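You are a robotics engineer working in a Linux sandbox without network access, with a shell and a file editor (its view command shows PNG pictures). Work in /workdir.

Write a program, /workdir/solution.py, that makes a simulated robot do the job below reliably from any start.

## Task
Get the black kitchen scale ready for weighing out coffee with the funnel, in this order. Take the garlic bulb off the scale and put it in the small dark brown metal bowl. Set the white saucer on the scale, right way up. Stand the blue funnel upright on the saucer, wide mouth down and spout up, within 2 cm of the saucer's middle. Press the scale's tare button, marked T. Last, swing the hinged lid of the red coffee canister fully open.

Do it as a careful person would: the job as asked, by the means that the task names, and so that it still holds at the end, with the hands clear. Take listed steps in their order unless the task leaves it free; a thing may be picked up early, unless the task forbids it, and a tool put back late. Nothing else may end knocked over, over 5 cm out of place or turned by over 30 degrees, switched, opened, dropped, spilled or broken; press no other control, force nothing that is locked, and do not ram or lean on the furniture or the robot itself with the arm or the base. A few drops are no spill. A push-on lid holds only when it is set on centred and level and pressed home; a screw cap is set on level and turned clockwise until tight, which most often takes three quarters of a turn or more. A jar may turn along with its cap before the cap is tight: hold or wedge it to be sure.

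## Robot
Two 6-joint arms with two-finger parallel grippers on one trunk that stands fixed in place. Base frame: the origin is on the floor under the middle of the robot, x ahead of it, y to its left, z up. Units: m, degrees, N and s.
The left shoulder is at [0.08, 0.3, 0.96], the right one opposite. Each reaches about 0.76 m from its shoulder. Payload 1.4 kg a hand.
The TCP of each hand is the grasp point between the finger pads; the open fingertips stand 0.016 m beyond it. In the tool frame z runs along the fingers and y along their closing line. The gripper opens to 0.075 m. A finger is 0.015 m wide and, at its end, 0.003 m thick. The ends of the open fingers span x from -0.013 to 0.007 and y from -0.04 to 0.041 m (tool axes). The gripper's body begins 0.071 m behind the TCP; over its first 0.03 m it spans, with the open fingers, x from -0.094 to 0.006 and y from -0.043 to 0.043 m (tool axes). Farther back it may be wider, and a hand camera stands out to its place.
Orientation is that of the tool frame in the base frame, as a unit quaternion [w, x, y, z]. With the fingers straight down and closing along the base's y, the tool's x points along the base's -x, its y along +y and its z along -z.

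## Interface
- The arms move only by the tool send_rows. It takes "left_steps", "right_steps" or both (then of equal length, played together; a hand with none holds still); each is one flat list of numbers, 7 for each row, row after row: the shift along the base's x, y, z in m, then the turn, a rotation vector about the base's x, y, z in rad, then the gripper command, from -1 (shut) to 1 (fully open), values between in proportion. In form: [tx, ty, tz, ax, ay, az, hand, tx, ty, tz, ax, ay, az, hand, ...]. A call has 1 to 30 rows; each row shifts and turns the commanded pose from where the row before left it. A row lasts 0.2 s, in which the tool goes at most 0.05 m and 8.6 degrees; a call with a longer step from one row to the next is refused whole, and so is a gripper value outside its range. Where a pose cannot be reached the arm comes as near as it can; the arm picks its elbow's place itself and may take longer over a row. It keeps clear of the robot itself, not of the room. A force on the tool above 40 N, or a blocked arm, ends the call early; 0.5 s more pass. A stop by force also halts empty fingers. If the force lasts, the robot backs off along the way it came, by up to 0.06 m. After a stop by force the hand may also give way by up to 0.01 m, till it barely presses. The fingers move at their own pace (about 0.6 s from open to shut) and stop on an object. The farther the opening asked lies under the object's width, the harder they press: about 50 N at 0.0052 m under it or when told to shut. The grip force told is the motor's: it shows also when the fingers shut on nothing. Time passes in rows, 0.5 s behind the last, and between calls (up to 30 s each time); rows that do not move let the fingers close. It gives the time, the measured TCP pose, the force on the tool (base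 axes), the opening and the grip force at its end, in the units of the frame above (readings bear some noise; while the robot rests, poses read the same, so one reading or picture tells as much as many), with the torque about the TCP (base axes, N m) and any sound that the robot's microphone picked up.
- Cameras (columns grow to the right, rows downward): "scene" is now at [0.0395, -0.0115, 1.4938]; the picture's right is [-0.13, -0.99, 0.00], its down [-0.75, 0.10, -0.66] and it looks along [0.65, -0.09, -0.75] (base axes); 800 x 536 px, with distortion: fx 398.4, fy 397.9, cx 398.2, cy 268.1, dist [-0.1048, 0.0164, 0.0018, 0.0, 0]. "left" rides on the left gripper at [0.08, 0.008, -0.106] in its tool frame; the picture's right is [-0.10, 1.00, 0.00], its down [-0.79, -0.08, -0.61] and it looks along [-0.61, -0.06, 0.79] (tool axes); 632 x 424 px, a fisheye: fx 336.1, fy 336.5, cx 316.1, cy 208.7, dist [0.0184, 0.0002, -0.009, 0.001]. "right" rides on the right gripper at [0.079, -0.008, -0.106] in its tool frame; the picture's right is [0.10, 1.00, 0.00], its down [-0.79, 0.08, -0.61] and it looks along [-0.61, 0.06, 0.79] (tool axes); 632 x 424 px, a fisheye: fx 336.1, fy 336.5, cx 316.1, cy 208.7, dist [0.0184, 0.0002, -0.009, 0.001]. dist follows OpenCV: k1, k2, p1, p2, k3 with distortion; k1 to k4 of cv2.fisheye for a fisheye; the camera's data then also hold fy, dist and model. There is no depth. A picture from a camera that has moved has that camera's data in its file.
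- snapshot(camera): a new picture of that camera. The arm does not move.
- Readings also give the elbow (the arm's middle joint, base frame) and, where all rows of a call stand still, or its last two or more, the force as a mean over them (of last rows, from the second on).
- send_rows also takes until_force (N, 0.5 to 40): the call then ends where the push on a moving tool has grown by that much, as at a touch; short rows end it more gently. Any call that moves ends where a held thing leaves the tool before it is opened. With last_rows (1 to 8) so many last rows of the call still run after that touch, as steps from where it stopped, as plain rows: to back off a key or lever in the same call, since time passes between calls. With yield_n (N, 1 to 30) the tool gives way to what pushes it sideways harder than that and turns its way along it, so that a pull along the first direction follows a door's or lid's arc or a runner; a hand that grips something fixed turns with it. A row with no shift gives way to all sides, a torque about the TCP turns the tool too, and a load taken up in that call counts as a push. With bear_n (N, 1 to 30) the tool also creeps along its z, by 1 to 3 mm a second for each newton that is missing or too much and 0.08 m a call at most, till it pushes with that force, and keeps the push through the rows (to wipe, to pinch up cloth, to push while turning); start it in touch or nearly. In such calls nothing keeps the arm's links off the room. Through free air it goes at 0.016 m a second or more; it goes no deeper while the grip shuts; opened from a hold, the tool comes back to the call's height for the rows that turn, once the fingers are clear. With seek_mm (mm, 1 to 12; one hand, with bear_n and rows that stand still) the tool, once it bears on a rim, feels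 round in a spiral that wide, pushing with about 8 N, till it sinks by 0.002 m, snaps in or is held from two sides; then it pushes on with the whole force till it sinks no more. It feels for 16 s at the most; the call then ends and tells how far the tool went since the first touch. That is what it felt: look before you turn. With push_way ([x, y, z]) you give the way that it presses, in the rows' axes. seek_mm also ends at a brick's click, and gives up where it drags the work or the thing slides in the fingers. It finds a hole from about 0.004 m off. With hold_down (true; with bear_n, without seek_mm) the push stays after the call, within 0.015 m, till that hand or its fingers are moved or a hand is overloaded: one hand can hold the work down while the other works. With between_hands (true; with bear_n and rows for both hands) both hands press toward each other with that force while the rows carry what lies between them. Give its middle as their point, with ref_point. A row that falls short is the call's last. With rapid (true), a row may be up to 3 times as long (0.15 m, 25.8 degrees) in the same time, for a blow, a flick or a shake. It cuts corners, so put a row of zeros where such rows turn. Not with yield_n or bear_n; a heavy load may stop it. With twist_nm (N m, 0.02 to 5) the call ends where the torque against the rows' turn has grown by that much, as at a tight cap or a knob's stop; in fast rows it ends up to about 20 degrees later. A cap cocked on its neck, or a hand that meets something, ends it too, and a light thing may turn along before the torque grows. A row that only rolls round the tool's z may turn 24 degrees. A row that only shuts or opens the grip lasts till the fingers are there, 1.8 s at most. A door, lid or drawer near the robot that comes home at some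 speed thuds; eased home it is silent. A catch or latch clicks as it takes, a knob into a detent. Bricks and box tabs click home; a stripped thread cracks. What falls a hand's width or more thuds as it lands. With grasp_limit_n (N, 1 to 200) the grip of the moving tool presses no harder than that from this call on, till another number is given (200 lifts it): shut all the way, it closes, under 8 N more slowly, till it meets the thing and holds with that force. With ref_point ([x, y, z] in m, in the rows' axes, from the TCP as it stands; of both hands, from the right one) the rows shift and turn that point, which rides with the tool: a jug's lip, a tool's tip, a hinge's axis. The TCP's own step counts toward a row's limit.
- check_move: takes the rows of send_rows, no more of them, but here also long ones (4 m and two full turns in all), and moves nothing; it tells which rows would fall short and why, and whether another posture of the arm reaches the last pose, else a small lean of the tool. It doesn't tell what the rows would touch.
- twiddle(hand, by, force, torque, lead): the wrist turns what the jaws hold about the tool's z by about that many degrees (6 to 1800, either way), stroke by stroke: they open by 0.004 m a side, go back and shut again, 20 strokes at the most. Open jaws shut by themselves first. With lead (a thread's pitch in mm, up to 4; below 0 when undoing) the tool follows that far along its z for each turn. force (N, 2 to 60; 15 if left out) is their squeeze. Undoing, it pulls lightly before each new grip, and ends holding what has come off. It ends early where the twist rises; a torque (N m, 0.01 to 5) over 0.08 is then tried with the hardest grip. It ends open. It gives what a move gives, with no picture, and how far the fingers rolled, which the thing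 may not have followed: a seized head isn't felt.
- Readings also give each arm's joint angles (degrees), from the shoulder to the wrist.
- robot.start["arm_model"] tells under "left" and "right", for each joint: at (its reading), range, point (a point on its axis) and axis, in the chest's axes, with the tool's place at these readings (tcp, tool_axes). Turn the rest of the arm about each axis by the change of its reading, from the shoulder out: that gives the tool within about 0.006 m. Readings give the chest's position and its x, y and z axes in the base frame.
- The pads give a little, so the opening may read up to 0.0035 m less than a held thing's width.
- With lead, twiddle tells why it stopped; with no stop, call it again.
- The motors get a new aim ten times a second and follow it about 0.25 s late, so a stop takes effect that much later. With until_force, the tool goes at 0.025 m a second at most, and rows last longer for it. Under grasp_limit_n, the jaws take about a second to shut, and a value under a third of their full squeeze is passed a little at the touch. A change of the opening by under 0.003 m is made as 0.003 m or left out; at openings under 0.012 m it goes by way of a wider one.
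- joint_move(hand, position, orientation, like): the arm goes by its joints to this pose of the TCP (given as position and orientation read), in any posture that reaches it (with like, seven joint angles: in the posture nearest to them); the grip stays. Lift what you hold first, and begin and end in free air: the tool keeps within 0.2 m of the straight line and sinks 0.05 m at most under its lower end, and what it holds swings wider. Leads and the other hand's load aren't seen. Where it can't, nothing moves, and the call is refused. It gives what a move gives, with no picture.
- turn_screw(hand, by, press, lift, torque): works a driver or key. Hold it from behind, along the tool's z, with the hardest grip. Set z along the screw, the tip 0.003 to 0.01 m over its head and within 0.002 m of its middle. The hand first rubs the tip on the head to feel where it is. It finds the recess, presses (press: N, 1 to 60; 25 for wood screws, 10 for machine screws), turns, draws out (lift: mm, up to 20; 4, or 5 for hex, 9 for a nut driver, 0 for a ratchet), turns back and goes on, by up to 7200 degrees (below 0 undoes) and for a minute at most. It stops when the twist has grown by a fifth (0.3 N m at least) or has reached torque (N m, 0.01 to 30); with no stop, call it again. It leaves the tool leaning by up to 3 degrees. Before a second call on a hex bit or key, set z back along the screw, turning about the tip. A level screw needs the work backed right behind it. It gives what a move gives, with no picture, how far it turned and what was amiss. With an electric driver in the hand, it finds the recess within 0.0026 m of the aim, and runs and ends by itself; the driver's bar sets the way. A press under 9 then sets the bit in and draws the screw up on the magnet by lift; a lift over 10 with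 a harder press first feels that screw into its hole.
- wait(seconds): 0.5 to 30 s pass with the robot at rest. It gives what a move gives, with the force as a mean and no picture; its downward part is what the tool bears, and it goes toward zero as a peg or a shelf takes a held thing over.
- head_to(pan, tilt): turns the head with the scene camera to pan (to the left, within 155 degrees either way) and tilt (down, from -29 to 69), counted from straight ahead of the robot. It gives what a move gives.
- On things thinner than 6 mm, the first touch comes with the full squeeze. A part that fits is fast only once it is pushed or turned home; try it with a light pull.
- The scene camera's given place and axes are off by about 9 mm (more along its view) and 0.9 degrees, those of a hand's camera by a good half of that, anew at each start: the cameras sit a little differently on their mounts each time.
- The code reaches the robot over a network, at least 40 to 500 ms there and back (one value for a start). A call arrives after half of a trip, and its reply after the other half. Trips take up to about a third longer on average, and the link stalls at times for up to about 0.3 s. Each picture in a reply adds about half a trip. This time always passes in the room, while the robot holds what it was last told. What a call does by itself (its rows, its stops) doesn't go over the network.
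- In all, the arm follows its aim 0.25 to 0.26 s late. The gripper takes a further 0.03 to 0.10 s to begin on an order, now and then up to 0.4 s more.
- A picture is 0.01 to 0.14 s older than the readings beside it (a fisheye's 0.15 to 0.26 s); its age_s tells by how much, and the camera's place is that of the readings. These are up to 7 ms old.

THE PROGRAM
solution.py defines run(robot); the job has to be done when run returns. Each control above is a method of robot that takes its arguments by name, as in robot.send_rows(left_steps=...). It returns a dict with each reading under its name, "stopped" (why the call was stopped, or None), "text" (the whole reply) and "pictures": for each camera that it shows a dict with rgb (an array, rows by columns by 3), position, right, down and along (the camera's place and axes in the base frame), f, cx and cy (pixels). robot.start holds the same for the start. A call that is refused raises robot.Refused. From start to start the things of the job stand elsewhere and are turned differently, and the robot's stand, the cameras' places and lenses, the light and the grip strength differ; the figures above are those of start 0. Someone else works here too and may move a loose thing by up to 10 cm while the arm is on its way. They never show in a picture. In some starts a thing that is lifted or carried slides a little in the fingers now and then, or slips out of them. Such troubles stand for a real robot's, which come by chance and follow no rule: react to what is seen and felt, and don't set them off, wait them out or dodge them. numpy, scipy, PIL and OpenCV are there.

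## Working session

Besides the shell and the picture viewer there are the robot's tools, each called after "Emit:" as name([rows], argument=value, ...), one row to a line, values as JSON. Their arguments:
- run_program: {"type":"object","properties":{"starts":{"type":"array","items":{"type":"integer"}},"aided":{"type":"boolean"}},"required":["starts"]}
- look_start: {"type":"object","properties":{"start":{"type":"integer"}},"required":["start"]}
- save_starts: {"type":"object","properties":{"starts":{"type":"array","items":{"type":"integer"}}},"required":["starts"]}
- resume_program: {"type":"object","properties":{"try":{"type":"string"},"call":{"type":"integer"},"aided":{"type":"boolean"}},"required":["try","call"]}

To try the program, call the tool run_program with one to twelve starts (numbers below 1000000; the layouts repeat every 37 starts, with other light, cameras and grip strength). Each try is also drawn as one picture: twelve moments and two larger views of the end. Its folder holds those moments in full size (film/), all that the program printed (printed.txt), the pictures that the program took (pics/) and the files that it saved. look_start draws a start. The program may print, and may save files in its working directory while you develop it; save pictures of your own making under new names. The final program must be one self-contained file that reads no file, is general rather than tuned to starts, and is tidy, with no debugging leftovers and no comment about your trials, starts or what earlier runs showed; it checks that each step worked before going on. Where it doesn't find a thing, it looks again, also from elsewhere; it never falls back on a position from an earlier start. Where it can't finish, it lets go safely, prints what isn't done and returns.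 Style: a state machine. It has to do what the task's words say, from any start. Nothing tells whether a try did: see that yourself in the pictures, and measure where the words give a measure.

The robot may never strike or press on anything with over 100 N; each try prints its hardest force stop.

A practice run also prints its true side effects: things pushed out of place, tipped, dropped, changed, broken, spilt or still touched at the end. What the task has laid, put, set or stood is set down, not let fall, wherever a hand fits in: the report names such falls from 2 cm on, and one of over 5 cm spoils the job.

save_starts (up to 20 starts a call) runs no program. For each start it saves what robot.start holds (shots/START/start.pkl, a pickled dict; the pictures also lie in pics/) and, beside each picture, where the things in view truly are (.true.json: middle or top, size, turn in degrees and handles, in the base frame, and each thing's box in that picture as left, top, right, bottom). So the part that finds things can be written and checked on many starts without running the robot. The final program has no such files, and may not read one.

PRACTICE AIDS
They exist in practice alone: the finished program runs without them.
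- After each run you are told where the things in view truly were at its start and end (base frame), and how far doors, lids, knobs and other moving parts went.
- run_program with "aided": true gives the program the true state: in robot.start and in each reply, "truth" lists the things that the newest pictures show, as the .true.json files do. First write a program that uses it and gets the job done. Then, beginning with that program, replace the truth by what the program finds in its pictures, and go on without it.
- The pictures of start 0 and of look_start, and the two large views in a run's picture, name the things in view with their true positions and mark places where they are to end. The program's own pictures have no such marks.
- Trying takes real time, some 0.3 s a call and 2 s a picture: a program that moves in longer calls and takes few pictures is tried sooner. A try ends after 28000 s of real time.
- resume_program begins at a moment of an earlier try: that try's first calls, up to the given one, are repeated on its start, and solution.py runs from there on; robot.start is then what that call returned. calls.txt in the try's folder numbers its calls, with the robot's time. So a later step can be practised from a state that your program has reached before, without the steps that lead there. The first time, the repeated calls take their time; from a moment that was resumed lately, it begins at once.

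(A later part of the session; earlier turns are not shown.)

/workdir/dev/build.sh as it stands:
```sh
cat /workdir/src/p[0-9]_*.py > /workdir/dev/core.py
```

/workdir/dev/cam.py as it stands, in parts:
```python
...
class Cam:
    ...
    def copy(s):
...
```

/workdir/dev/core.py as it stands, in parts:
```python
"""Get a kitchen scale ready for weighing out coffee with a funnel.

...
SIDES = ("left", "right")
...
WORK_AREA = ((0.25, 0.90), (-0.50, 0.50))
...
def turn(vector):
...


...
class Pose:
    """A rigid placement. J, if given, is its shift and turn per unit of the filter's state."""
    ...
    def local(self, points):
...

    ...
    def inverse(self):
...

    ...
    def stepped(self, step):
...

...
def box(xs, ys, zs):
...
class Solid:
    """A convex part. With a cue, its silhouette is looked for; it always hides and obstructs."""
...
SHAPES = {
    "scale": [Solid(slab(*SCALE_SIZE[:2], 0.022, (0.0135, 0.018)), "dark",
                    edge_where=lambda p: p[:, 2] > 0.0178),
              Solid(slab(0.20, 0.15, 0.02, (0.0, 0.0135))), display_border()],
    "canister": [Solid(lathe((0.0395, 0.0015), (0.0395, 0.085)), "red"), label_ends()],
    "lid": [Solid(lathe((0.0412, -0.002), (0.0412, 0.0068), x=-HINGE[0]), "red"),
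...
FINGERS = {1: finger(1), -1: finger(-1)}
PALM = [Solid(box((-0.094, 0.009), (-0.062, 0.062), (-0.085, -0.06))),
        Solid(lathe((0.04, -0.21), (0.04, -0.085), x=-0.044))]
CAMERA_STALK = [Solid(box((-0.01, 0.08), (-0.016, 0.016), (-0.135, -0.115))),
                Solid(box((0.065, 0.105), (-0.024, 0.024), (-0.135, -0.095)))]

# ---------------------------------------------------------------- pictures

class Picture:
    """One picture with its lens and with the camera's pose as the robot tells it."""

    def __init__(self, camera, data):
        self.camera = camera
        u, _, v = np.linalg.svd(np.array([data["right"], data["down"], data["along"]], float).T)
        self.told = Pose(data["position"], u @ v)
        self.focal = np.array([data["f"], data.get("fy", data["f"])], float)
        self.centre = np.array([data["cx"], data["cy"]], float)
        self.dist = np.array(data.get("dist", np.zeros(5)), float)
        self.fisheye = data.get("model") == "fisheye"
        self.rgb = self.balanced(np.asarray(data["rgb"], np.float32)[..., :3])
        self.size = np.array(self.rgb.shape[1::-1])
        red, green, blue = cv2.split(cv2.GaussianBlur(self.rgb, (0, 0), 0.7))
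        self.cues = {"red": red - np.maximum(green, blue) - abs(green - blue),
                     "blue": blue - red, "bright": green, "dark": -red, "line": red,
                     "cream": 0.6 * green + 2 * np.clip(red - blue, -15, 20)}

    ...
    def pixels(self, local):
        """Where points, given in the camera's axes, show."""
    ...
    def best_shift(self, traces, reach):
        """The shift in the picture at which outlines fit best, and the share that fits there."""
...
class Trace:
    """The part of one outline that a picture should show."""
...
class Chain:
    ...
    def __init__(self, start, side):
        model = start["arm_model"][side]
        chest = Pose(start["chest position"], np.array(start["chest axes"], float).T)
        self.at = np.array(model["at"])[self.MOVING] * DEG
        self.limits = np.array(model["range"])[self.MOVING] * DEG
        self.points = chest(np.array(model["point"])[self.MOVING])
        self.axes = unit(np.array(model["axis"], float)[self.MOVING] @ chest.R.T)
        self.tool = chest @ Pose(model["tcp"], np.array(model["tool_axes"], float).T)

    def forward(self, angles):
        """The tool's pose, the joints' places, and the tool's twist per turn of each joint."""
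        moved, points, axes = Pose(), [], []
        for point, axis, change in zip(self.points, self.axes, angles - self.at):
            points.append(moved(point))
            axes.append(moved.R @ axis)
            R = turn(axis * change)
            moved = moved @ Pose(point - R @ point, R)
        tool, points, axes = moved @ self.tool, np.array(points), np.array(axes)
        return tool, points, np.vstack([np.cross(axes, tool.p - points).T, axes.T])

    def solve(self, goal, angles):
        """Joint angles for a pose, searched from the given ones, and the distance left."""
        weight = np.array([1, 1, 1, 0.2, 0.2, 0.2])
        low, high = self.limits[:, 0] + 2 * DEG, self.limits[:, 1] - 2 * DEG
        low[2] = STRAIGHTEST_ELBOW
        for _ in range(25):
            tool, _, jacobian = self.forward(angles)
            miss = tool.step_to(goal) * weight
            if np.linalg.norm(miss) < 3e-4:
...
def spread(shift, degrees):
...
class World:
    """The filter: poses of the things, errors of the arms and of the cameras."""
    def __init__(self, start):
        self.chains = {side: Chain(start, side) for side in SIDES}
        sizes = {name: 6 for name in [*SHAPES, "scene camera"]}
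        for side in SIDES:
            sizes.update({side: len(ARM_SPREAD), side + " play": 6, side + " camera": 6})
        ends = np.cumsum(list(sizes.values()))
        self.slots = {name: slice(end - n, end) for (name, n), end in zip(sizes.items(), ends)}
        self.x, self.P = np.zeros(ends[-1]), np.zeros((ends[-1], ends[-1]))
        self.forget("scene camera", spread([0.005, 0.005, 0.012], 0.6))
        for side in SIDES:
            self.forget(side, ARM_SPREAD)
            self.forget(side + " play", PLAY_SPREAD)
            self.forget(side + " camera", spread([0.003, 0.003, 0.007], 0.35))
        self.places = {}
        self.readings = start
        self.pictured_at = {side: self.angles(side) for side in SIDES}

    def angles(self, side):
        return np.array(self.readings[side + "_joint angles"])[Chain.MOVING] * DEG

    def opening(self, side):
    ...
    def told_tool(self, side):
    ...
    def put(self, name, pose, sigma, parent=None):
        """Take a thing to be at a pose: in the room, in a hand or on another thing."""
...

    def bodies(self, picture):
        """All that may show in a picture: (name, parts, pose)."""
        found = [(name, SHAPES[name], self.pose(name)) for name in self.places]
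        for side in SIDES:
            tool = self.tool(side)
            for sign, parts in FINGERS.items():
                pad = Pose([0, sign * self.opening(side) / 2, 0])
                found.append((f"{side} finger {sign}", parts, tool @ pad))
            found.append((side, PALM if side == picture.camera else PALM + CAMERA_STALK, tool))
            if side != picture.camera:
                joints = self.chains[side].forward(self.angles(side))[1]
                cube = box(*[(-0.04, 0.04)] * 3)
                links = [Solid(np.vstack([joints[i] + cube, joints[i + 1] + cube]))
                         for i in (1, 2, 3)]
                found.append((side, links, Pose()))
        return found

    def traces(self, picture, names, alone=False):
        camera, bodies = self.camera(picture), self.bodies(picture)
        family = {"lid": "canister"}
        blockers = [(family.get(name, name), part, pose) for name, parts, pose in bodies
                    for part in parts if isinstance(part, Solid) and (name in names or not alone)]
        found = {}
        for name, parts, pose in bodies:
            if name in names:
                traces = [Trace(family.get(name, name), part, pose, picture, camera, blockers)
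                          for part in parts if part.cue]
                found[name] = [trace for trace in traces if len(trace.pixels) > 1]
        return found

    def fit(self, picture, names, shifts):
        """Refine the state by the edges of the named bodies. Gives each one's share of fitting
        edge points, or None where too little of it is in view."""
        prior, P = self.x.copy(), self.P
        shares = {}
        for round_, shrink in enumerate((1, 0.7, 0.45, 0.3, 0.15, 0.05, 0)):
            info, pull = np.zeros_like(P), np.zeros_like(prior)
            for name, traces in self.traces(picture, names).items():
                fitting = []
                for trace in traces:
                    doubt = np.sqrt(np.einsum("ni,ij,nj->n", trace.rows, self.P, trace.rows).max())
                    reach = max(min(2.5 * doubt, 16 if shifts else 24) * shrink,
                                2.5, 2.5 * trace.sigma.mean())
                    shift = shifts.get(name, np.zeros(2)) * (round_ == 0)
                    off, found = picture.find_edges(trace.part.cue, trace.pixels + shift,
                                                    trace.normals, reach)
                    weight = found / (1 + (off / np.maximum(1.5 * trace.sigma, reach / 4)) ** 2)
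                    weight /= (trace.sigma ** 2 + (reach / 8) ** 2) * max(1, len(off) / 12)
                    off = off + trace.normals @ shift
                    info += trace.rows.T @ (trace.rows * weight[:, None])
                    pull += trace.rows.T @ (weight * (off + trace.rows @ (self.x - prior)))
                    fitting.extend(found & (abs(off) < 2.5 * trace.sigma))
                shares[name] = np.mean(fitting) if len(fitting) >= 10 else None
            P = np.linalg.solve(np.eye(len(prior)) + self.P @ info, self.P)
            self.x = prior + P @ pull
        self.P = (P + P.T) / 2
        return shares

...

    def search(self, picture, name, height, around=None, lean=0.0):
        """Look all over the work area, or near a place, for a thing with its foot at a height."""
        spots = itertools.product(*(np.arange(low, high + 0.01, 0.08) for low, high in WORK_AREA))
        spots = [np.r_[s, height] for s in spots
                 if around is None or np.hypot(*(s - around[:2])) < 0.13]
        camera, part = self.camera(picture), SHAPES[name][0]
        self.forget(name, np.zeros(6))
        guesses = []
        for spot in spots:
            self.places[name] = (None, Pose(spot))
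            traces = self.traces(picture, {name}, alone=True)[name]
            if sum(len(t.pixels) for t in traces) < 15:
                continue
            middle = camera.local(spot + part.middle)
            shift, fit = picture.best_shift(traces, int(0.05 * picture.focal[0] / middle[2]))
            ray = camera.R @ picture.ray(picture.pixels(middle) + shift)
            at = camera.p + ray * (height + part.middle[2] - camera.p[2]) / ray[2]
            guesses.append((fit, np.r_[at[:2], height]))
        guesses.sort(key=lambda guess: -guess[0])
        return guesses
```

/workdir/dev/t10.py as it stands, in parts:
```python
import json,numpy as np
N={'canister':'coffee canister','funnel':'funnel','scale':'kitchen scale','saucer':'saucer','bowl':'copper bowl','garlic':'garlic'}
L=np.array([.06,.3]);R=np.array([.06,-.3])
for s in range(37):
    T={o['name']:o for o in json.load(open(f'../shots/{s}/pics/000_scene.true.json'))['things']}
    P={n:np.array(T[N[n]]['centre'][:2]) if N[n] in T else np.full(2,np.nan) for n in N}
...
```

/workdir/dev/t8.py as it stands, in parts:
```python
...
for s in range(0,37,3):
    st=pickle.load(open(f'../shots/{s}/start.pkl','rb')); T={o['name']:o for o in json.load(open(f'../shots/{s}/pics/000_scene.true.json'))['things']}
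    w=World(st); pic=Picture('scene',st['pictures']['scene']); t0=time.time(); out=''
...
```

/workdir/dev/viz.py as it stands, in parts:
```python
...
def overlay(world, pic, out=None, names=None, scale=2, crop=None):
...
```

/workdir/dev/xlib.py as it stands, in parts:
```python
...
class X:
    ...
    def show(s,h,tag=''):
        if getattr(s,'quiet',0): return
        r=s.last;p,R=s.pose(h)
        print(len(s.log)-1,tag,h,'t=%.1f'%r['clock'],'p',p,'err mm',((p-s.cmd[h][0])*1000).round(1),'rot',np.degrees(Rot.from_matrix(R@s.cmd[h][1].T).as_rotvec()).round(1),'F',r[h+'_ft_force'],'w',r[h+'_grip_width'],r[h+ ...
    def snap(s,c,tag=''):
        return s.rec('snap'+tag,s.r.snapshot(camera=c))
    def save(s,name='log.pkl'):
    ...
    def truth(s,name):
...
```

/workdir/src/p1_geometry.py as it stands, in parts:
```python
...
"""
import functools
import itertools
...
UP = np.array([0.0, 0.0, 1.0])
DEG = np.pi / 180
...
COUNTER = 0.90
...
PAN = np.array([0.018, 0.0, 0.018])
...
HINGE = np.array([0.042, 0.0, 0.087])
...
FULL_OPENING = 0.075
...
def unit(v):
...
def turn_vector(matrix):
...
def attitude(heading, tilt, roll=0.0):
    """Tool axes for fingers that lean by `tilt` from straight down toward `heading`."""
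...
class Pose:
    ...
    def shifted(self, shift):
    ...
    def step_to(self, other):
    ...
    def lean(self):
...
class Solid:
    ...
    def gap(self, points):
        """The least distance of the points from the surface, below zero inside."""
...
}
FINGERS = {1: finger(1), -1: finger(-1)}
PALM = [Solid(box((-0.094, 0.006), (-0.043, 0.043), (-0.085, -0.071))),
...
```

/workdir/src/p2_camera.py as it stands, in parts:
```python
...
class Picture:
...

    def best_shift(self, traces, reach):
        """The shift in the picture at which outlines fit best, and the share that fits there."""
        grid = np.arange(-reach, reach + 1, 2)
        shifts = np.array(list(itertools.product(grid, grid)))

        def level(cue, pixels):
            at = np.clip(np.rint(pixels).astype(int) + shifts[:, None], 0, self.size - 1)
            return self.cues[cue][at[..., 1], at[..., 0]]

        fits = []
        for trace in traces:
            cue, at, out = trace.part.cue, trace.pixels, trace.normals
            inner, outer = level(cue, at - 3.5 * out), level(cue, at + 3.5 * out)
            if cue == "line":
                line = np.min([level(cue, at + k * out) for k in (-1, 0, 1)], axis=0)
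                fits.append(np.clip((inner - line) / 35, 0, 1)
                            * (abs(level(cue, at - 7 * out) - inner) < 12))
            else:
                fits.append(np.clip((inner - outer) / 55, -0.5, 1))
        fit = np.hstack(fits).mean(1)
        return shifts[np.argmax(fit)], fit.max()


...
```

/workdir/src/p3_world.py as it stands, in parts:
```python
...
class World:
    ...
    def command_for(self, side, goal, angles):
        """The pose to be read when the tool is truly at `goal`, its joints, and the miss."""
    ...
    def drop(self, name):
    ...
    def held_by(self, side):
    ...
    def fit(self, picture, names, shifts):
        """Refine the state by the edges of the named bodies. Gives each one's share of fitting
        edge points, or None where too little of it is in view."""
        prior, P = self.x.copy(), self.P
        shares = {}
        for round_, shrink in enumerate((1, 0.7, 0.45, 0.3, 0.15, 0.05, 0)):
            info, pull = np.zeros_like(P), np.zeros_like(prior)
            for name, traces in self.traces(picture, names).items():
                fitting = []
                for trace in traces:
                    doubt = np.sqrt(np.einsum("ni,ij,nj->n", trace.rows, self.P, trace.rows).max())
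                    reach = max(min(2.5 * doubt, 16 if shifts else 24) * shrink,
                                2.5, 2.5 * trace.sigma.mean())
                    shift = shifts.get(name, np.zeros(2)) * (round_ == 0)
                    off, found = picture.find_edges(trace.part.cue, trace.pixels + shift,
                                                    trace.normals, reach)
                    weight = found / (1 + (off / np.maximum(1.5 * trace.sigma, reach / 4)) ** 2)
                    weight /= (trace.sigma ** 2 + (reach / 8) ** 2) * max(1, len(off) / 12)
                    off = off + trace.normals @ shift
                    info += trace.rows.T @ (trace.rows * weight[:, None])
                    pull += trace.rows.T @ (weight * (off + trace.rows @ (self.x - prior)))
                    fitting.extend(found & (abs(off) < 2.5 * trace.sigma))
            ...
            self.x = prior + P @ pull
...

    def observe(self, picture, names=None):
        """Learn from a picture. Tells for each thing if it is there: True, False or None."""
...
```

```bash
cd /workdir/src; python3 - <<'EOF'
p=open('p3_world.py').read()
p=p.replace('''        self.tool = chest @ Pose(model["tcp"], np.array(model["tool_axes"], float).T)

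    def forward(self, angles):
        """The tool's pose, the joints' places, and the tool's twist per turn of each joint."""
        moved, points, axes = Pose(), [], []
        for point, axis, change in zip(self.points, self.axes, angles - self.at):
            points.append(moved(point))
            axes.append(moved.R @ axis)
            R = turn(axis * change)
            moved = moved @ Pose(point - R @ point, R)
        tool, points, axes = moved @ self.tool, np.array(points), np.array(axes)
        return tool, points, np.vstack([np.cross(axes, tool.p - points).T, axes.T])
''','''        self.tool = chest @ Pose(model["tcp"], np.array(model["tool_axes"], float).T)
        knuckle = box(*[(-0.036, 0.036)] * 3)
        self.links = {i: Solid(np.vstack([self.points[i] + knuckle, self.points[i + 1] + knuckle]))
                      for i in (1, 2, 3)}

    def frames(self, angles):
        """How the link behind each joint has moved from the model's posture."""
        frames = [Pose()]
        for point, axis, change in zip(self.points, self.axes, angles - self.at):
            R = turn(axis * change)
            frames.append(frames[-1] @ Pose(point - R @ point, R))
        return frames[1:]

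    def forward(self, angles):
        """The tool's pose, the joints' places, and the tool's twist per turn of each joint."""
        frames = self.frames(angles)
        points = np.array([frame(point) for frame, point in zip(frames, self.points)])
        axes = np.array([frame.R @ axis for frame, axis in zip(frames, self.axes)])
        tool = frames[-1] @ self.tool
        return tool, points, np.vstack([np.cross(axes, tool.p - points).T, axes.T])
''')
p=p.replace('''        self.pictured_at = {side: self.angles(side) for side in SIDES}
''','''        self.pictured_at = {side: self.angles(side) for side in SIDES}
        self.mounts = {side: self.told_tool(side).inverse() @ camera_pose(start["pictures"][side])
                       for side in SIDES}
''')
a=p.index("    def bodies(self, picture):"); b=p.index("    def traces(self")
p=p[:a]+'''    def hand(self, side, opening):
        """A hand's bodies: (name, parts, pose in the tool's axes)."""
        camera = self.mounts[side] @ Pose().stepped(self.x[self.slots[side + " camera"]])
        fingers = [(f"{side} finger {sign}", parts, Pose([0, sign * opening / 2, 0]))
                   for sign, parts in FINGERS.items()]
        return fingers + [(side, PALM, Pose()), (side + " camera", CAMERA_STALK, Pose()),
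                          (side + " camera", CAMERA_CASE, camera)]

    def bodies(self, picture):
        """All that may show in a picture: (name, parts, pose)."""
        found = [(name, SHAPES[name], self.pose(name)) for name in self.places]
        for side in SIDES:
            tool, chain = self.tool(side), self.chains[side]
            found += [(name, parts, tool @ pose)
                      for name, parts, pose in self.hand(side, self.opening(side))
                      if name != picture.camera + " camera"]
            if side != picture.camera:
                frames = chain.frames(self.angles(side))
                found += [(side, [link], frames[i]) for i, link in chain.links.items()]
        return found

'''+p[b:]
a=p.index("    def traces(self"); b=p.index("    def fit(self")
p=p[:a]+'''    def traces(self, picture, names):
        camera, bodies = self.camera(picture), self.bodies(picture)
        family = {"lid": "canister"}
        blockers = [(family.get(name, name), part, pose) for name, parts, pose in bodies
                    for part in parts if isinstance(part, Solid)]
        return {name: traces_of(family.get(name, name), parts, pose, picture, camera, blockers)
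                for name, parts, pose in bodies if name in names}

'''+p[b:]
a=p.index("    def search(self")
p=p[:a]+'''    def guesses(self, picture, name, height):
        """The places in the work area where a thing's outline fits best: (fit, foot)."""
        camera, parts = self.camera(picture), SHAPES[name]
        still, found = np.zeros((6, len(self.x))), []
        for spot in itertools.product(*(np.arange(a, b + 0.01, 0.08) for a, b in WORK_AREA)):
            pose = Pose([*spot, height], J=still)
            own = [(name, part, pose) for part in parts if isinstance(part, Solid)]
            traces = traces_of(name, parts, pose, picture, camera, own)
            middle = camera.local(pose(parts[0].middle))
            if sum(len(t.pixels) for t in traces) < 15 or middle[2] < 0.15:
                continue
            shift, fit = picture.best_shift(traces, int(0.05 * picture.focal[0] / middle[2]))
            ray = camera.R @ picture.ray(picture.pixels(middle) + shift)
            at = camera.p + ray * (height + parts[0].middle[2] - camera.p[2]) / ray[2]
            found.append((fit, np.r_[at[:2], height]))
        found.sort(key=lambda guess: -guess[0])
        return [(fit, at) for i, (fit, at) in enumerate(found) if fit > 0.5
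                and all(np.linalg.norm(at - better) > 0.02 for _, better in found[:i])]
'''
open('p3_world.py','w').write(p)
p=open('p2_camera.py').read()
p=p.replace('''class Picture:
''','''def camera_pose(data):
    u, _, v = np.linalg.svd(np.array([data["right"], data["down"], data["along"]], float).T)
    return Pose(data["position"], u @ v)


class Picture:
''',1)
p=p.replace('''        self.camera = camera
        u, _, v = np.linalg.svd(np.array([data["right"], data["down"], data["along"]], float).T)
        self.told = Pose(data["position"], u @ v)
''','''        self.camera, self.told = camera, camera_pose(data)
''')
p+='''

def traces_of(name, parts, pose, picture, camera, blockers):
    traces = [Trace(name, part, pose, picture, camera, blockers) for part in parts if part.cue]
    return [trace for trace in traces if len(trace.pixels) > 1]
'''
open('p2_camera.py','w').write(p)
EOF
cd ../dev; sh build.sh; cat > t13.py <<'EOF'
import pickle,json,time,sys,copy
from core import *
np.set_printoptions(precision=0,suppress=True,linewidth=170)
N={'canister':'coffee canister','funnel':'funnel','scale':'kitchen scale','saucer':'saucer','bowl':'copper bowl','garlic':'garlic'}
rec=[]
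for s in range(0,37):
    st=pickle.load(open(f'../shots/{s}/start.pkl','rb')); T={o['name']:o for o in json.load(open(f'../shots/{s}/pics/000_scene.true.json'))['things']}
    w=World(st); pic=Picture('scene',st['pictures']['scene']); t0=time.time()
    for n in N:
        h=0.918 if n=='garlic' else 0.9
        g=w.guesses(pic,n,h); tp=np.array(T[N[n]]['centre'][:2]); best=None
        for fit,at in g[:5]:
            w2=copy.copy(w); w2.x=w.x.copy(); w2.P=w.P.copy(); w2.places=dict(w.places)
            w2.put(n,Pose(at),spread([.02,.02,.001],[.3,.3,3 if n in('scale','canister') else 0.01]))
            tr=w2.traces(pic,{n})[n]; cnt=sum(len(t.pixels) for t in tr)
            if cnt<10: continue
            sh=w2.fit(pic,{n},{})[n]
            tr=w2.traces(pic,{n})[n]
            if not tr: continue
            px=np.rint(tr[0].pixels-3*tr[0].normals).astype(int); col=np.median(pic.rgb[px[:,1],px[:,0]],0)
            good=np.hypot(*(at[:2]-tp))<0.055
            rec.append((s,n,good,fit,cnt,sh or 0,*col))
            if good and best is None: best=w2
        if best is not None: w=best
        else: print(s,n,'not found')
    print(s,'%.1f'%(time.time()-t0),end='; ')
pickle.dump(rec,open('rec13.pkl','wb'))
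np.set_printoptions(precision=2)
for n in N:
  for good in (True,False):
    a=np.array([r[3:] for r in rec if r[1]==n and r[2]==good])
    if len(a): print('\n',n,good,len(a),'\n',np.percentile(np.c_[a,a[:,3]-a[:,5]],[0,10,50,90,100],axis=0))
EOF
python3 t13.py
```

```text
0 3.9; 1 4.1; 2 saucer not found
2 3.8; 3 4.2; 4 3.6; 5 3.4; 6 3.7; 7 4.6; 8 4.1; 9 3.9; 10 4.4; 11 3.8; 12 3.8; 13 3.6; 14 3.8; 15 4.6; 16 bowl not found
16 4.4; 17 4.1; 18 4.3; 19 saucer not found
19 4.1; 20 4.2; 21 4.7; 22 saucer not found
22 3.7; 23 4.0; 24 4.2; 25 bowl not found
25 3.5; 26 3.4; 27 3.3; 28 bowl not found
28 4.4; 29 3.4; 30 3.3; 31 3.6; 32 3.9; 33 3.2; 34 3.6; 35 3.9; 36 4.0; 
 canister True 38 
 [[  0.52  59.     0.51 151.39  41.11  42.1  103.58]
 [  0.93  60.7    0.68 160.04  45.54  47.48 114.18]
 [  0.96  66.     0.8  178.95  49.77  51.89 127.29]
 [  0.99  73.3    0.82 194.75  56.07  58.23 136.31]
 [  1.    80.     0.85 207.31  60.39  62.1  145.69]]

 funnel True 39 
 [[  0.52  56.     0.79  56.37  74.5  121.23 -98.46]
 [  0.93  59.6    0.82  59.99  82.17 134.93 -88.96]
 [  0.97  67.     0.96  66.96  90.81 146.92 -80.1 ]
 [  0.98  75.2    0.97  74.09 100.52 162.2  -74.12]
 [  0.98  80.     0.98  81.   110.04 179.46 -64.58]]

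 funnel False 2 
 [[  0.52  10.     0.   118.42  72.35  41.56  76.86]
 [  0.53  13.     0.02 120.82  73.41  42.59  78.23]
 [  0.59  25.     0.1  130.4   77.66  46.73  83.67]
 [  0.64  37.     0.18 139.99  81.9   50.87  89.12]
 [  0.66  40.     0.21 142.39  82.96  51.91  90.48]]

 scale True 58 
 [[ 0.5  93.    0.88 40.76 40.08 40.84 -2.84]
 [ 0.52 93.    0.95 42.58 42.93 44.26 -2.36]
 [ 0.93 94.    1.   48.02 47.67 49.18 -1.29]
 [ 0.99 95.    1.   53.93 53.7  55.62 -0.53]
 [ 1.   95.    1.   61.   61.42 61.61  0.69]]

 scale False 38 
 [[  0.5   18.     0.15  46.37  47.5   37.63  -4.5 ]
 [  0.5   20.7    0.3  123.4   78.82  47.25  -4.19]
 [  0.52  60.     0.44 133.5  129.18 131.28  -1.92]
 [  0.6   74.     0.67 153.57 154.42 155.16  70.78]
 [  0.63  95.     0.79 163.92 165.09 168.18  95.97]]

 saucer True 34 
 [[  0.57  34.     0.31 197.77 197.85 191.46  -2.15]
 [  0.66  56.6    0.47 211.29 211.19 205.45   3.29]
 [  0.82  72.     0.99 236.74 237.42 230.64   6.39]
 [  0.98  72.     1.   252.7  256.06 247.73   9.59]
 [  1.    72.     1.   257.76 258.85 249.57  11.96]]

 saucer False 27 
 [[  0.5   12.     0.02  80.6   57.36  39.51  -2.12]
 [  0.5   14.6    0.27 129.27  82.19  53.38  -1.49]
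 [  0.53  72.     0.43 151.   150.59 149.11   0.7 ]
 [  0.57  72.     0.49 164.84 162.4  161.85  51.6 ]
 [  0.63  72.     0.5  177.   177.59 177.27  98.03]]

 bowl True 35 
 [[ 0.55 17.    0.82 21.11 17.11 13.53  1.09]
 [ 0.65 22.4   0.92 26.37 21.24 16.6   9.06]
 [ 0.92 45.    0.95 33.11 27.29 22.04 10.69]
 [ 0.97 54.6   0.98 39.75 32.87 28.21 12.93]
 [ 0.99 71.    1.   77.04 75.   75.95 14.9 ]]

 bowl False 94 
 [[  0.53  10.     0.    32.61  33.41  34.93 -97.95]
 [  0.56  18.9    0.36  44.89  44.69  45.76 -84.33]
 [  0.65  41.     0.47  61.43  68.75  62.99  -2.16]
 [  0.83  47.     0.63  72.66  97.16 152.16   0.29]
 [  0.88  52.     0.76 128.79 129.51 179.95  69.01]]

 garlic True 37 
 [[  0.96  21.     1.   172.75 166.55 153.77  10.51]
 [  1.    21.6    1.   188.62 182.04 168.86  18.9 ]
 [  1.    24.     1.   207.7  200.26 186.46  21.24]
 [  1.    27.4    1.   232.27 223.72 207.51  24.35]
 [  1.    30.     1.   255.   259.99 244.49  28.02]]

 garlic False 81 
 [[  0.54  11.     0.   105.86  64.61  43.59  -1.83]
 [  0.61  15.     0.5  135.32 101.75  99.93   5.18]
 [  0.65  20.     0.82 202.88 170.82 165.43  36.12]
 [  0.74  23.     0.9  250.13 248.56 232.27  69.2 ]
 [  0.93  33.     1.   262.37 261.68 249.38  91.49]]
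```

```bash
cd /workdir/src; python3 - <<'EOF'
p=open('p2_camera.py').read()
p=p.replace('''    def best_shift(self''','''    def has_colour(self, name, pixels):
        """Whether these pixels, on the whole, have the colour of the named thing."""
        if name not in COLOURS or not len(pixels):
            return True
        x, y = np.clip(np.rint(pixels).astype(int), 0, self.size - 1).T
        return COLOURS[name](*np.median(self.rgb[y, x], axis=0))

    def best_shift(self''')
open('p2_camera.py','w').write(p)
p=open('p1_geometry.py').read()
p=p.replace('''FINGERS = {1''','''COLOURS = {
    "scale": lambda red, green, blue: abs(red - blue) < 25,
    "funnel": lambda red, green, blue: blue > red + 20,
    "saucer": lambda red, green, blue: min(red, green, blue) > 120,
    "bowl": lambda red, green, blue: red < 85 and blue < 0.88 * red,
    "garlic": lambda red, green, blue: red > 80 and 0.75 * red < blue < 0.96 * red,
}
FINGERS = {1''')
open('p1_geometry.py','w').write(p)
p=open('p3_world.py').read()
p=p.replace('''                    weight = found / (1''','''                    inner = trace.pixels + shift + trace.normals * (off[:, None] - 3.5)
                    found &= picture.has_colour(name, inner[found])
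                    weight = found / (1''')
p+='''
    def search(self, picture, name, height, sigma):
        """Look all over a picture for a thing whose foot is at a height; tell if it was found."""
        for _, at in self.guesses(picture, name, height)[:6]:
            self.put(name, Pose(at), sigma)
            if self.observe(picture, {name})[name]:
                return True
        self.drop(name)
        return False
'''
open('p3_world.py','w').write(p)
EOF
cat > p4_motion.py <<'EOF'


# ---------------------------------------------------------------- moving

class Setback(Exception):
    """Something did not go as planned; the state machine looks again and goes on from there."""


def between(start, goal, shift, angle):
    """Poses from `start` to `goal`, each at most this shift and angle from the one before."""
    step = start.step_to(goal)
    n = int(max(np.linalg.norm(step[:3]) / shift, np.linalg.norm(step[3:]) / angle)) + 1
    return [start.stepped(step * k / n) for k in range(1, n + 1)]


class Arm:
    """Plans and makes one arm's moves. All poses are true poses of the tool."""

    def __init__(self, side, world, call):
        self.side, self.world, self.call = side, world, call
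        self.chain = world.chains[side]
        self.opening = min(world.opening(side), FULL_OPENING)

    @property
    def tool(self):
        return self.world.tool(self.side)

    def heading_to(self, point, roll=0.0):
        """The heading at which the wrist is straight when the tool is at this point."""
        x, y = (point - self.chain.points[0])[:2]
        offset = np.linalg.norm(np.cross(self.chain.tool.p - self.chain.points[5],
                                         self.chain.axes[5]))
        return np.arctan2(y, x) + np.arcsin(np.clip(offset * np.sin(roll) / np.hypot(x, y), -1, 1))

    def posture(self, pose, near=None):
        """Joint angles for a pose, well away from the wrist's limits, or None."""
        if near is None:
            x, y = (pose.p - self.chain.points[0])[:2]
            roll = np.arctan2(-pose.R[2, 1], -pose.R[2, 0]) if pose.R[2, 2] > -0.99 else 0.0
            near = np.array([-np.arctan2(y, x), 0.3, 1.9, 0.0, np.pi / 2, roll])
        _, angles, miss = self.world.command_for(self.side, pose, near)
        comfortable = abs(angles[4] - np.pi / 2) < 55 * DEG and angles[2] < 165 * DEG
        return angles if miss < 0.001 and comfortable else None

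    def clearance(self, poses, opening, spare=(), near=None):
        """How far the arm and what it holds keep off the counter and the things at each of the
        poses. None if one of them is out of reach."""
        world, held = self.world, self.world.held_by(self.side)
        bodies = [(parts, pose) for _, parts, pose in world.hand(self.side, opening)]
        if held and held not in spare:
            bodies.append((SHAPES[held], self.tool.inverse() @ world.pose(held)))
        skin = np.vstack([pose(part.skin) for parts, pose in bodies for part in parts
                          if isinstance(part, Solid)])
        obstacles = [(SHAPES[name], world.pose(name)) for name in world.places
                     if name != held and name not in spare]
        gaps = []
        for pose in poses:
            near = self.posture(pose, near)
            if near is None:
                return None
            forearm = self.chain.frames(near)[2](self.chain.links[2].skin)
            points = np.vstack([pose(skin), forearm])
            gaps.append(min(points[:, 2].min() - COUNTER,
                            *(part.gap(place.local(points)) for parts, place in obstacles
                              for part in parts if isinstance(part, Solid))))
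        return np.array(gaps)

    def route(self, goal, margin=0.015):
        """The shortest of some detours to a pose that keeps clear of everything."""
        start = self.tool
        back = [unit((self.chain.points[0] - pose.p) * [1, 1, 0]) for pose in (start, goal)]
        middle = start.stepped(start.step_to(goal) / 2)
        across = unit(np.cross(goal.p - start.p, UP))
        ways = []
        for up in (0.0, 0.02, 0.04, 0.07, 0.11, 0.16):
            ways += [[middle.shifted(up * UP + aside * across)]
                     for aside in (0.0, 0.03, -0.03, 0.06, -0.06)]
            ways += [[start.shifted(up * UP + away * back[0]),
                      goal.shifted(up * UP + away * back[1])] for away in (0.0, 0.05, 0.1)]

        def cost(way):
            corners = np.array([pose.p for pose in (start, *way, goal)])
            return np.linalg.norm(np.diff(corners, axis=0), axis=1).sum() + corners[:, 2].max()

        best, best_way = -np.inf, None
        for way in sorted(ways, key=cost):
            corners = [start, *way, goal]
            poses = [pose for a, b in zip(corners, corners[1:])
                     for pose in between(a, b, 0.025, 10 * DEG)]
            gaps = self.clearance(poses, self.opening, near=self.world.angles(self.side))
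            if gaps is None:
                continue
            to_end = np.array([min(np.linalg.norm(pose.p - end.p) for end in (start, goal))
                               for pose in poses])
            spare = (gaps - np.minimum(margin, 0.25 * to_end)).min()
            if spare > 0:
                return corners[1:]
            if spare > best:
                best, best_way = spare, corners[1:]
        if best < -0.7 * margin:
            raise Setback(f"the {self.side} arm has no free way")
        return best_way

    def send(self, steps, **options):
        """Play steps of the commanded pose, with the opening last asked for."""
        grip = 2 * self.opening / FULL_OPENING - 1
        rows = [[*map(float, step), float(grip)] for step in steps]
        for first in range(0, len(rows), 30):
            flat = sum(rows[first:first + 30], [])
            reply = self.call("send_rows", **{self.side + "_steps": flat}, **options)
            if reply["stopped"]:
                raise Setback(f"the {self.side} arm was stopped: {reply['stopped']}")

    def glide(self, *goals, pace=0.03):
        """Go through poses in straight lines. The steps start from the pose that is read, so
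        that whatever the arm lags behind its command is made up for."""
        at, angles, steps = self.world.told_tool(self.side), self.world.angles(self.side), []
        for goal in goals:
            told, angles, _ = self.world.command_for(self.side, goal, angles)
            for pose in between(at, told, pace, 7 * DEG):
                steps.append(at.step_to(pose))
                at = pose
        self.send(steps + [np.zeros(6)])

    def miss(self, goal):
        step = self.tool.step_to(goal)
        return max(np.linalg.norm(step[:3]), 0.06 * np.linalg.norm(step[3:]))

    def settle(self, goal, tolerance=0.002, pace=0.01):
        """Go to a pose and correct what the joints' friction leaves over."""
        for _ in range(4):
            if self.miss(goal) < tolerance:
                break
            self.glide(goal, pace=pace)

    def travel(self, goal, pace=0.03):
        self.glide(*self.route(goal), pace=pace)

    def grip(self, opening, force=200):
        self.opening = float(np.clip(opening, 0, FULL_OPENING))
        self.send([np.zeros(6)] * 2, grasp_limit_n=force)

    def park(self):
        foot = self.chain.points[0]
        rest = Pose([foot[0] + 0.17, foot[1], COUNTER + 0.15], attitude(0, 22 * DEG))
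        tool = self.tool
        if self.miss(rest) < 0.03:
            return
        if tool.p[2] < COUNTER:
            raised = Pose([*tool.p[:2] - [0.01, 0], COUNTER + 0.09], tool.R)
            self.glide(raised, rest)
        else:
            self.travel(rest)
EOF
```

```text
(no output)
```

```bash
cd /workdir/src; sed -i 's/return np.arctan2(y, x) + np.arcsin/return np.arctan2(y, x) - np.arcsin/' p4_motion.py; cat > p5_job.py <<'EOF'


# ---------------------------------------------------------------- the job

THINGS = ("canister", "funnel", "scale", "saucer", "bowl", "garlic")
HEAD_POSES = ((0, 50), (22, 48), (-22, 48))


def garlic_grasp(R):
    return Pose(0.015 * UP - R @ [0.0, 0.0, 0.007], R)


def funnel_grasp(R):
    return Pose(0.099 * UP - R @ [-0.003, 0.0, 0.002], R)


def saucer_grasp(R):
    ahead = unit(R[:, 2] * [1, 1, 0])
    lower_tip = R @ [0.0, -np.sign(R[2, 1]) * (GRIPS["saucer"].opening / 2 + 0.003), 0.016]
    return Pose(-0.054 * ahead + 0.0035 * UP - lower_tip, R)


Grip = collections.namedtuple("Grip", "grasp tilts rolls opening widths force")
GRIPS = {
    "garlic": Grip(garlic_grasp, (25, 30, 35, 40, 44, 47, 50, 53, 56, 59), (0,), 0.075, (0.025, 0.06), 14),
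    "saucer": Grip(saucer_grasp, (58, 53, 48), (90, -90), 0.03, (0.001, 0.015), 40),
    "funnel": Grip(funnel_grasp, (45, 50, 55, 60, 65, 70, 75), (0,), 0.05, (0.006, 0.022), 14),
}


class Job:
    def __init__(self, robot):
        self.robot, self.world = robot, World(robot.start)
        self.arms = {side: Arm(side, self.world, self.call) for side in SIDES}
        self.at_rest = True

    def call(self, control, **arguments):
        try:
            reply = getattr(self.robot, control)(**arguments)
        except self.robot.Refused as refusal:
            raise Setback(f"{control} was refused: {refusal}")
        self.world.readings = {**self.world.readings, **reply}
        self.at_rest = control in ("wait", "snapshot")
        return reply

    def picture(self, camera):
        if not self.at_rest:
            self.call("wait", seconds=0.5)
        return Picture(camera, self.call("snapshot", camera=camera)["pictures"][camera])

    def look(self, camera):
        return self.world.observe(self.picture(camera))

    def find(self, picture, name):
        height = COUNTER + (PAN[2] if name == "garlic" else 0)
        yaw = 4 if name in ("scale", "canister") else 0
        found = self.world.search(picture, name, height, spread([0.02, 0.02, 0.001], [0.3, 0.3, yaw]))
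        if found and name == "canister":
            self.world.put("lid", Pose(HINGE), np.zeros(6), "canister")
        return found

    def survey(self):
        for arm in self.arms.values():
            arm.park()
        for pan, tilt in HEAD_POSES:
            self.call("head_to", pan=pan, tilt=tilt)
            picture = self.picture("scene")
            verdict = self.world.observe(picture)
            missing = [n for n in THINGS if not verdict.get(n) and not self.find(picture, n)]
            if not missing:
                return
        raise Setback("not found: " + ", ".join(missing))

    def attitudes(self, arm, point, tilts, rolls=(0,), swings=(0, 10, -10, 20, -20, 32, -32)):
        options = itertools.product(enumerate(swings), enumerate(tilts), enumerate(rolls))
        for (_, swing), (_, tilt), (_, roll) in sorted(options, key=lambda o: 1.1 * o[0][0] + o[1][0] + 0.5 * o[2][0]):
            yield attitude(arm.heading_to(point, roll * DEG) + swing * DEG, tilt * DEG, roll * DEG)

    def pick(self, arm, name, grasp):
        world, grip = self.world, GRIPS[name]
        arm.opening = grip.opening
        back = unit(-grasp.R[:, 2] * [1, 1, 0.6 if name == "saucer" else 1])
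        arm.travel((world.pose(name) @ grasp).shifted(0.07 * back))
        for distance in (0.025, 0.0):
            self.look(arm.side)
            arm.settle((world.pose(name) @ grasp).shifted(distance * back))
        self.look(arm.side)
        arm.settle(world.pose(name) @ grasp)
        arm.grip(0, grip.force)
        world.put(name, arm.tool.inverse() @ world.pose(name), spread(0.004, 0 if name == "garlic" else 5), arm.side)
        self.look(arm.side)
        arm.glide(arm.tool.shifted(0.03 * UP), pace=0.01)
        self.look(arm.side)
EOF
sed -i 's/^import functools/import collections\nimport functools/' p1_geometry.py
cd ../dev; sh build.sh
cat > devjob.py <<'EOF'
import core, pickle, time, traceback, numpy as np
from core import *
from viz import overlay
np.set_printoptions(precision=1,suppress=True,linewidth=190)
N={'canister':'coffee canister','funnel':'funnel','scale':'kitchen scale','saucer':'saucer','bowl':'copper bowl','garlic':'garlic'}
def desc(p):
    z=p.R[:,2]; return '(%.0f %.0f %.0f)'%tuple(p.p*1000)+' h%.0f t%.0f r%.0f'%(np.arctan2(z[1],z[0])/DEG,np.arccos(-z[2])/DEG,np.arctan2(p.R[2,1],-p.R[2,0])/DEG)
class DevJob(Job):
    def __init__(s,robot):
        s.n=0; s.log=[('start',{},robot.start)]; s.truth={}; super().__init__(robot)
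        w=s.world; ob=w.observe
        def observe(pic,names=None):
            v=ob(pic,names)
            if names is None: s.report(pic,v)
            return v
        w.observe=observe
        for a in s.arms.values():
            def wrap(a=a,g=a.glide):
                def glide(*goals,**k):
                    try: g(*goals,**k)
                    finally:
                        e=a.tool.step_to(goals[-1]); r=w.readings
                        print(' #%d t%.0f %s ->'%(s.n,r['clock'],a.side[0]),desc(goals[-1]),'via%d'%(len(goals)-1) if len(goals)>1 else '','err',-e[:3]*1000,'%.1fdeg'%(np.linalg.norm(e[3:])/DEG),'F',np.array(r[a.side+'_ft_force']).round(0),'w%.1f'%(1000*w.opening(a.side)))
                a.glide=glide
            wrap()
    def call(s,control,**a):
        s.n+=1; r=super().call(control,**a); s.log.append((control,a,r))
        if r.get('truth'):
            t=r['truth']; t=t['things'] if isinstance(t,dict) else t
            s.truth={o['name']:o for o in t}
        if r['stopped']: print(' #%d STOPPED'%s.n,r['stopped'])
        if 'grasp_limit_n' in a: print(' #%d grip'%s.n,{k:r[k] for k in r if 'grip' in k})
        for k in r:
            if 'sound' in k and r[k]: print(' #%d sound'%s.n,r[k])
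        return r
    def report(s,pic,v):
        w=s.world; out=''
        for n in w.places:
            p=w.pose(n); out+=' %s%s'%(n[:3],{True:'+',False:'X',None:'?'}[v.get(n)])
            if n=='lid': out+='%.0f'%(turn_vector(w.pose('canister').R.T@p.R)[1]/DEG); continue
            t=s.truth.get(N[n])
            if t and v.get(n) is not None:
                d=(p.p-np.r_[t['centre'][:2],t['foot_top_z'][0]])*1000; out+='(%.0f %.0f %.0f)'%tuple(d)
                if p.lean()>1.5*DEG or t['tilt']>1: out+='L%.0f/%.0f'%(p.lean()/DEG,t['tilt'])
        print(' #%d look %s'%(s.n,pic.camera),out,''.join('F' if x else 'x' for k,x in v.items() if 'finger' in k))
        overlay(w,pic,'o%03d.png'%s.n)
        s.snaps=getattr(s,'snaps',{}); s.snaps[s.n]=(w.x.copy(),w.P.copy(),dict(w.places),{k:x for k,x in w.readings.items() if k!='pictures'})
    def save(s):
        pickle.dump((s.log,getattr(s,'snaps',{})),open('log.pkl','wb'))
EOF
cat > ../solution.py <<'EOF'
import sys; sys.path.insert(0,'/workdir/dev')
from devjob import *
def run(robot):
    j=DevJob(robot); w=j.world
    try:
        j.survey()
        j.look('left'); j.look('right')
        arm=j.arms['left']; name='saucer'; g=GRIPS[name]
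        for R in j.attitudes(arm,w.pose(name).p,g.tilts,g.rolls):
            grasp=g.grasp(R); gaps=arm.clearance([w.pose(name)@grasp],g.opening,[name])
            print(desc(grasp),gaps*1000 if gaps is not None else None)
            if gaps is not None and gaps.min()>0.002: break
        j.pick(arm,name,grasp)
        j.look('scene')
    except Exception: traceback.print_exc(file=sys.stdout)
    j.save()
EOF
```

```text
(no output)
```

Emit:
run_program(starts=[1], aided=true)

```text
start 1: the program ran to its end; ended at 48 s after 27 calls; force stops 0; side effects: none; picture: runs/008_start1/film.png
truly, at the start (base frame, m): garlic middle [0.638, -0.026, 0.936], turned 109.0 degrees; copper bowl middle [0.505, -0.315, 0.93], turned -76.0 degrees; saucer middle [0.48, 0.245, 0.911], turned -112.0 degrees; kitchen scale pan top [0.598, 0.0, 0.918], turned -90.0 degrees; funnel middle [0.674, -0.181, 0.962], turned -90.0 degrees; kitchen scale tare button middle [0.494, -0.055, 0.919], slid to -0.0 (shut 0.0, open 0.002); coffee canister lid middle [0.658, 0.2, 0.989], turned to -0.0 degrees (shut 0.0, open 105.0); silicone pot grip middle [0.35, -0.542, 1.051], turned -90.0 degrees; front right gas knob middle [0.56, 0.55, 0.919], turned to 0.0 degrees (shut 0.0, open 180.0); coffee canister middle [0.66, 0.2, 0.942], turned -90.0 degrees; silicone pot grip middle [0.35, -0.626, 1.051], turned -90.0 degrees; matches box middle [0.68, -0.34, 0.915], turned -90.0 degrees; utensil unit top drawer middle [0.644, -0.215, 0.719], slid to 0.0 (shut 0.0, open 0.43); back right gas knob middle [0.56, 0.613, 0.919], turned to 0.0 degrees (shut 0.0, open 180.0); kitchen scale middle [0.58, 0.0, 0.909], turned -90.0 degrees; oven function knob middle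 [0.391, -0.577, 1.18], turned to 0.0 degrees (shut 0.0, open 120.0)
truly, at the end (base frame, m): garlic middle [0.638, -0.026, 0.936], turned 109.0 degrees; copper bowl middle [0.505, -0.315, 0.93], turned -76.0 degrees; saucer middle [0.502, 0.18, 0.911], turned -112.0 degrees; kitchen scale pan top [0.598, 0.0, 0.918], turned -90.0 degrees; funnel middle [0.674, -0.181, 0.962], turned -90.0 degrees; kitchen scale tare button middle [0.494, -0.055, 0.919], slid to -0.0 (shut 0.0, open 0.002); coffee canister lid middle [0.658, 0.2, 0.989], turned to -0.0 degrees (shut 0.0, open 105.0); coffee canister middle [0.66, 0.2, 0.942], turned -90.0 degrees; silicone pot grip middle [0.35, -0.542, 1.051], turned -90.0 degrees; kitchen scale middle [0.58, 0.0, 0.909], turned -90.0 degrees; front right gas knob middle [0.56, 0.55, 0.919], turned to 0.0 degrees (shut 0.0, open 180.0); oven function knob middle [0.391, -0.577, 1.18], turned to 0.0 degrees (shut 0.0, open 120.0); silicone pot grip middle [0.35, -0.626, 1.051], turned -90.0 degrees; back right gas knob middle [0.56, 0.613, 0.919], turned to 0.0 degrees (shut 0.0, open 180.0); spatula middle [0.842, 0.246, 1.027], turned -141.0 degrees; spatula middle [0.833, 0.186, 1.039], turned -126.0 degrees
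truly, parts that move: kitchen scale tare button slides from 0 (shut) to 2 (open) mm: -0 at the start, -0 to -0 on the way, -0 at the end; coffee canister lid turns from 0 (shut) to 105 (open) degrees: -0 at the start, -0 to -0 on the way, -0 at the end; front right gas knob turns from 0 (shut) to 180 (open) degrees: 0 at the start, 0 to 0 on the way, 0 at the end; utensil unit top drawer slides from 0 (shut) to 430 (open) mm: 0 at the start, 0 to 0 on the way, 0 at the end; back right gas knob turns from 0 (shut) to 180 (open) degrees: 0 at the start, 0 to 0 on the way, 0 at the end; oven function knob turns from 0 (shut) to 120 (open) degrees: 0 at the start, 0 to 0 on the way, 0 at the end; back middle gas knob turns from 0 (shut) to 180 (open) degrees: 0 at the start, 0 to 0 on the way, 0 at the end
 #1 t2 l -> (230 300 1050) h0 t22 r0 via1 err [3.2 0.7 2. ] 0.5deg F [ 2. -0.  2.] w75.1
 #2 t5 r -> (230 -300 1050) h0 t22 r0 via1 err [ 0.4 -0.   0.2] 0.5deg F [0. 2. 1.] w75.1
 #5 look scene  
 #6 look left  can+ lid+0 fun+(-2 -1 0) sca+ sauX(3 -10 -1) bow+(-2 -11 -0) gar+(2 -13 0) FF
 #7 look right  can+ lid+0 fun+(1 -2 0) sca+ sau+(4 -11 -0) bow+(-0 -10 -0) gar? FF
(-56 15 27) h-15 t58 r90 [4.6]
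 #8 t21 l -> (365 266 952) h-15 t58 r90 via2 err [-2.6 -1.1 -0.3] 0.7deg F [-1. -1.  1.] w30.6
 #10 look left  can+(8 -10 0) lid+0 fun+(1 -2 -0) sca+(2 -11 -0) sauX(-19 54 -0) bow? gar+(4 -13 1) 
 #11 t26 l -> (404 255 936) h-15 t58 r90  err [-3.9  1.1 -6. ] 0.9deg F [-4.  1.  0.] w30.6
 #12 t27 l -> (404 255 936) h-15 t58 r90  err [ 1.3 -0.8  1.4] 0.4deg F [-3.  2.  0.] w30.6
 #13 t28 l -> (404 255 936) h-15 t58 r90  err [ 1.2 -0.8  1.6] 0.2deg F [-1.  0.  1.] w30.6
 #14 t30 l -> (404 255 936) h-15 t58 r90  err [ 1.9 -1.   3.3] 0.6deg F [0. 0. 2.] w30.6
 #16 look left  can+(8 -10 0) lid+0 fun+(2 -2 -0) sca+(2 -11 -0) sauX(-19 54 -0) bow? gar+(4 -13 1) 
 #17 t34 l -> (427 249 927) h-15 t58 r90  err [-1.8  1.5 -0.3] 0.5deg F [-5.  1.  1.] w30.6
 #18 t35 l -> (427 249 927) h-15 t58 r90  err [-0.5  0.3 -0.5] 0.4deg F [-4.  3.  1.] w30.4
 #20 look left  can+(8 -10 0) lid+0 fun+(2 -2 -1) sca+(2 -11 -0) sauX(-19 54 0) bow? gar+(4 -13 1) 
 #21 grip {'left_grip_width': 0.0, 'left_gripper_force': 0.1, 'right_grip_width': 0.0751, 'right_gripper_force': 0.1}
 #23 look left  can+(8 -10 0) lid+0 fun+(2 -2 -1) sca+(2 -11 -0) sauX(-19 54 -0) bow? gar+(4 -13 1) 
 #24 t44 l -> (428 248 955) h-14 t58 r90  err [-1.3 -0.3 -4.6] 0.5deg F [ 1.  0. -2.] w0.0
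 #26 look left  can+(8 -10 -0) lid+0 fun+(2 -2 -1) sca+(2 -11 -0) sauX(-21 54 25) bow? gar+(4 -13 1) 
 #27 look scene  can+(8 -9 0) lidX0 fun+(2 -1 -1) sca+(3 -10 -0) sauX(-21 54 25) bow+(1 -11 -0) gar+(4 -12 1)
```

```bash
cd /workdir; cat > dev/mo.py <<'EOF'
import sys
from PIL import Image, ImageDraw
# mo.py RUN COLS SCALE n1 n2 ...   (overlays; a name is taken as a file)
import glob
run=glob.glob('/workdir/runs/'+sys.argv[1]+'*')[0]; cols=int(sys.argv[2]); sc=float(sys.argv[3]); ims=[]
for n in sys.argv[4:]:
    n,*crop=n.split(':')
    im=Image.open(f'{run}/o{int(n):03d}.png' if n.isdigit() else f'{run}/{n}').convert('RGB')
    if im.size==(632,424): im=im.rotate(180)
    if crop: im=im.crop(tuple(int(x) for x in crop[0].split(',')))
    elif im.size==(1600,1072): im=im.crop((168,150,1432,998))
    im=im.resize((int(im.width*sc),int(im.height*sc)),Image.LANCZOS); ImageDraw.Draw(im).text((3,3),n,fill=(255,255,0)); ims.append(im)
w=max(i.width for i in ims);h=max(i.height for i in ims)
M=Image.new('RGB',(w*cols,h*((len(ims)+cols-1)//cols)))
for k,i in enumerate(ims): M.paste(i,((k%cols)*w,(k//cols)*h))
M.save('/workdir/pics/m.png')
EOF
python3 dev/mo.py 008 2 0.62 6 7 10 27
```

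```text
(no output)
```

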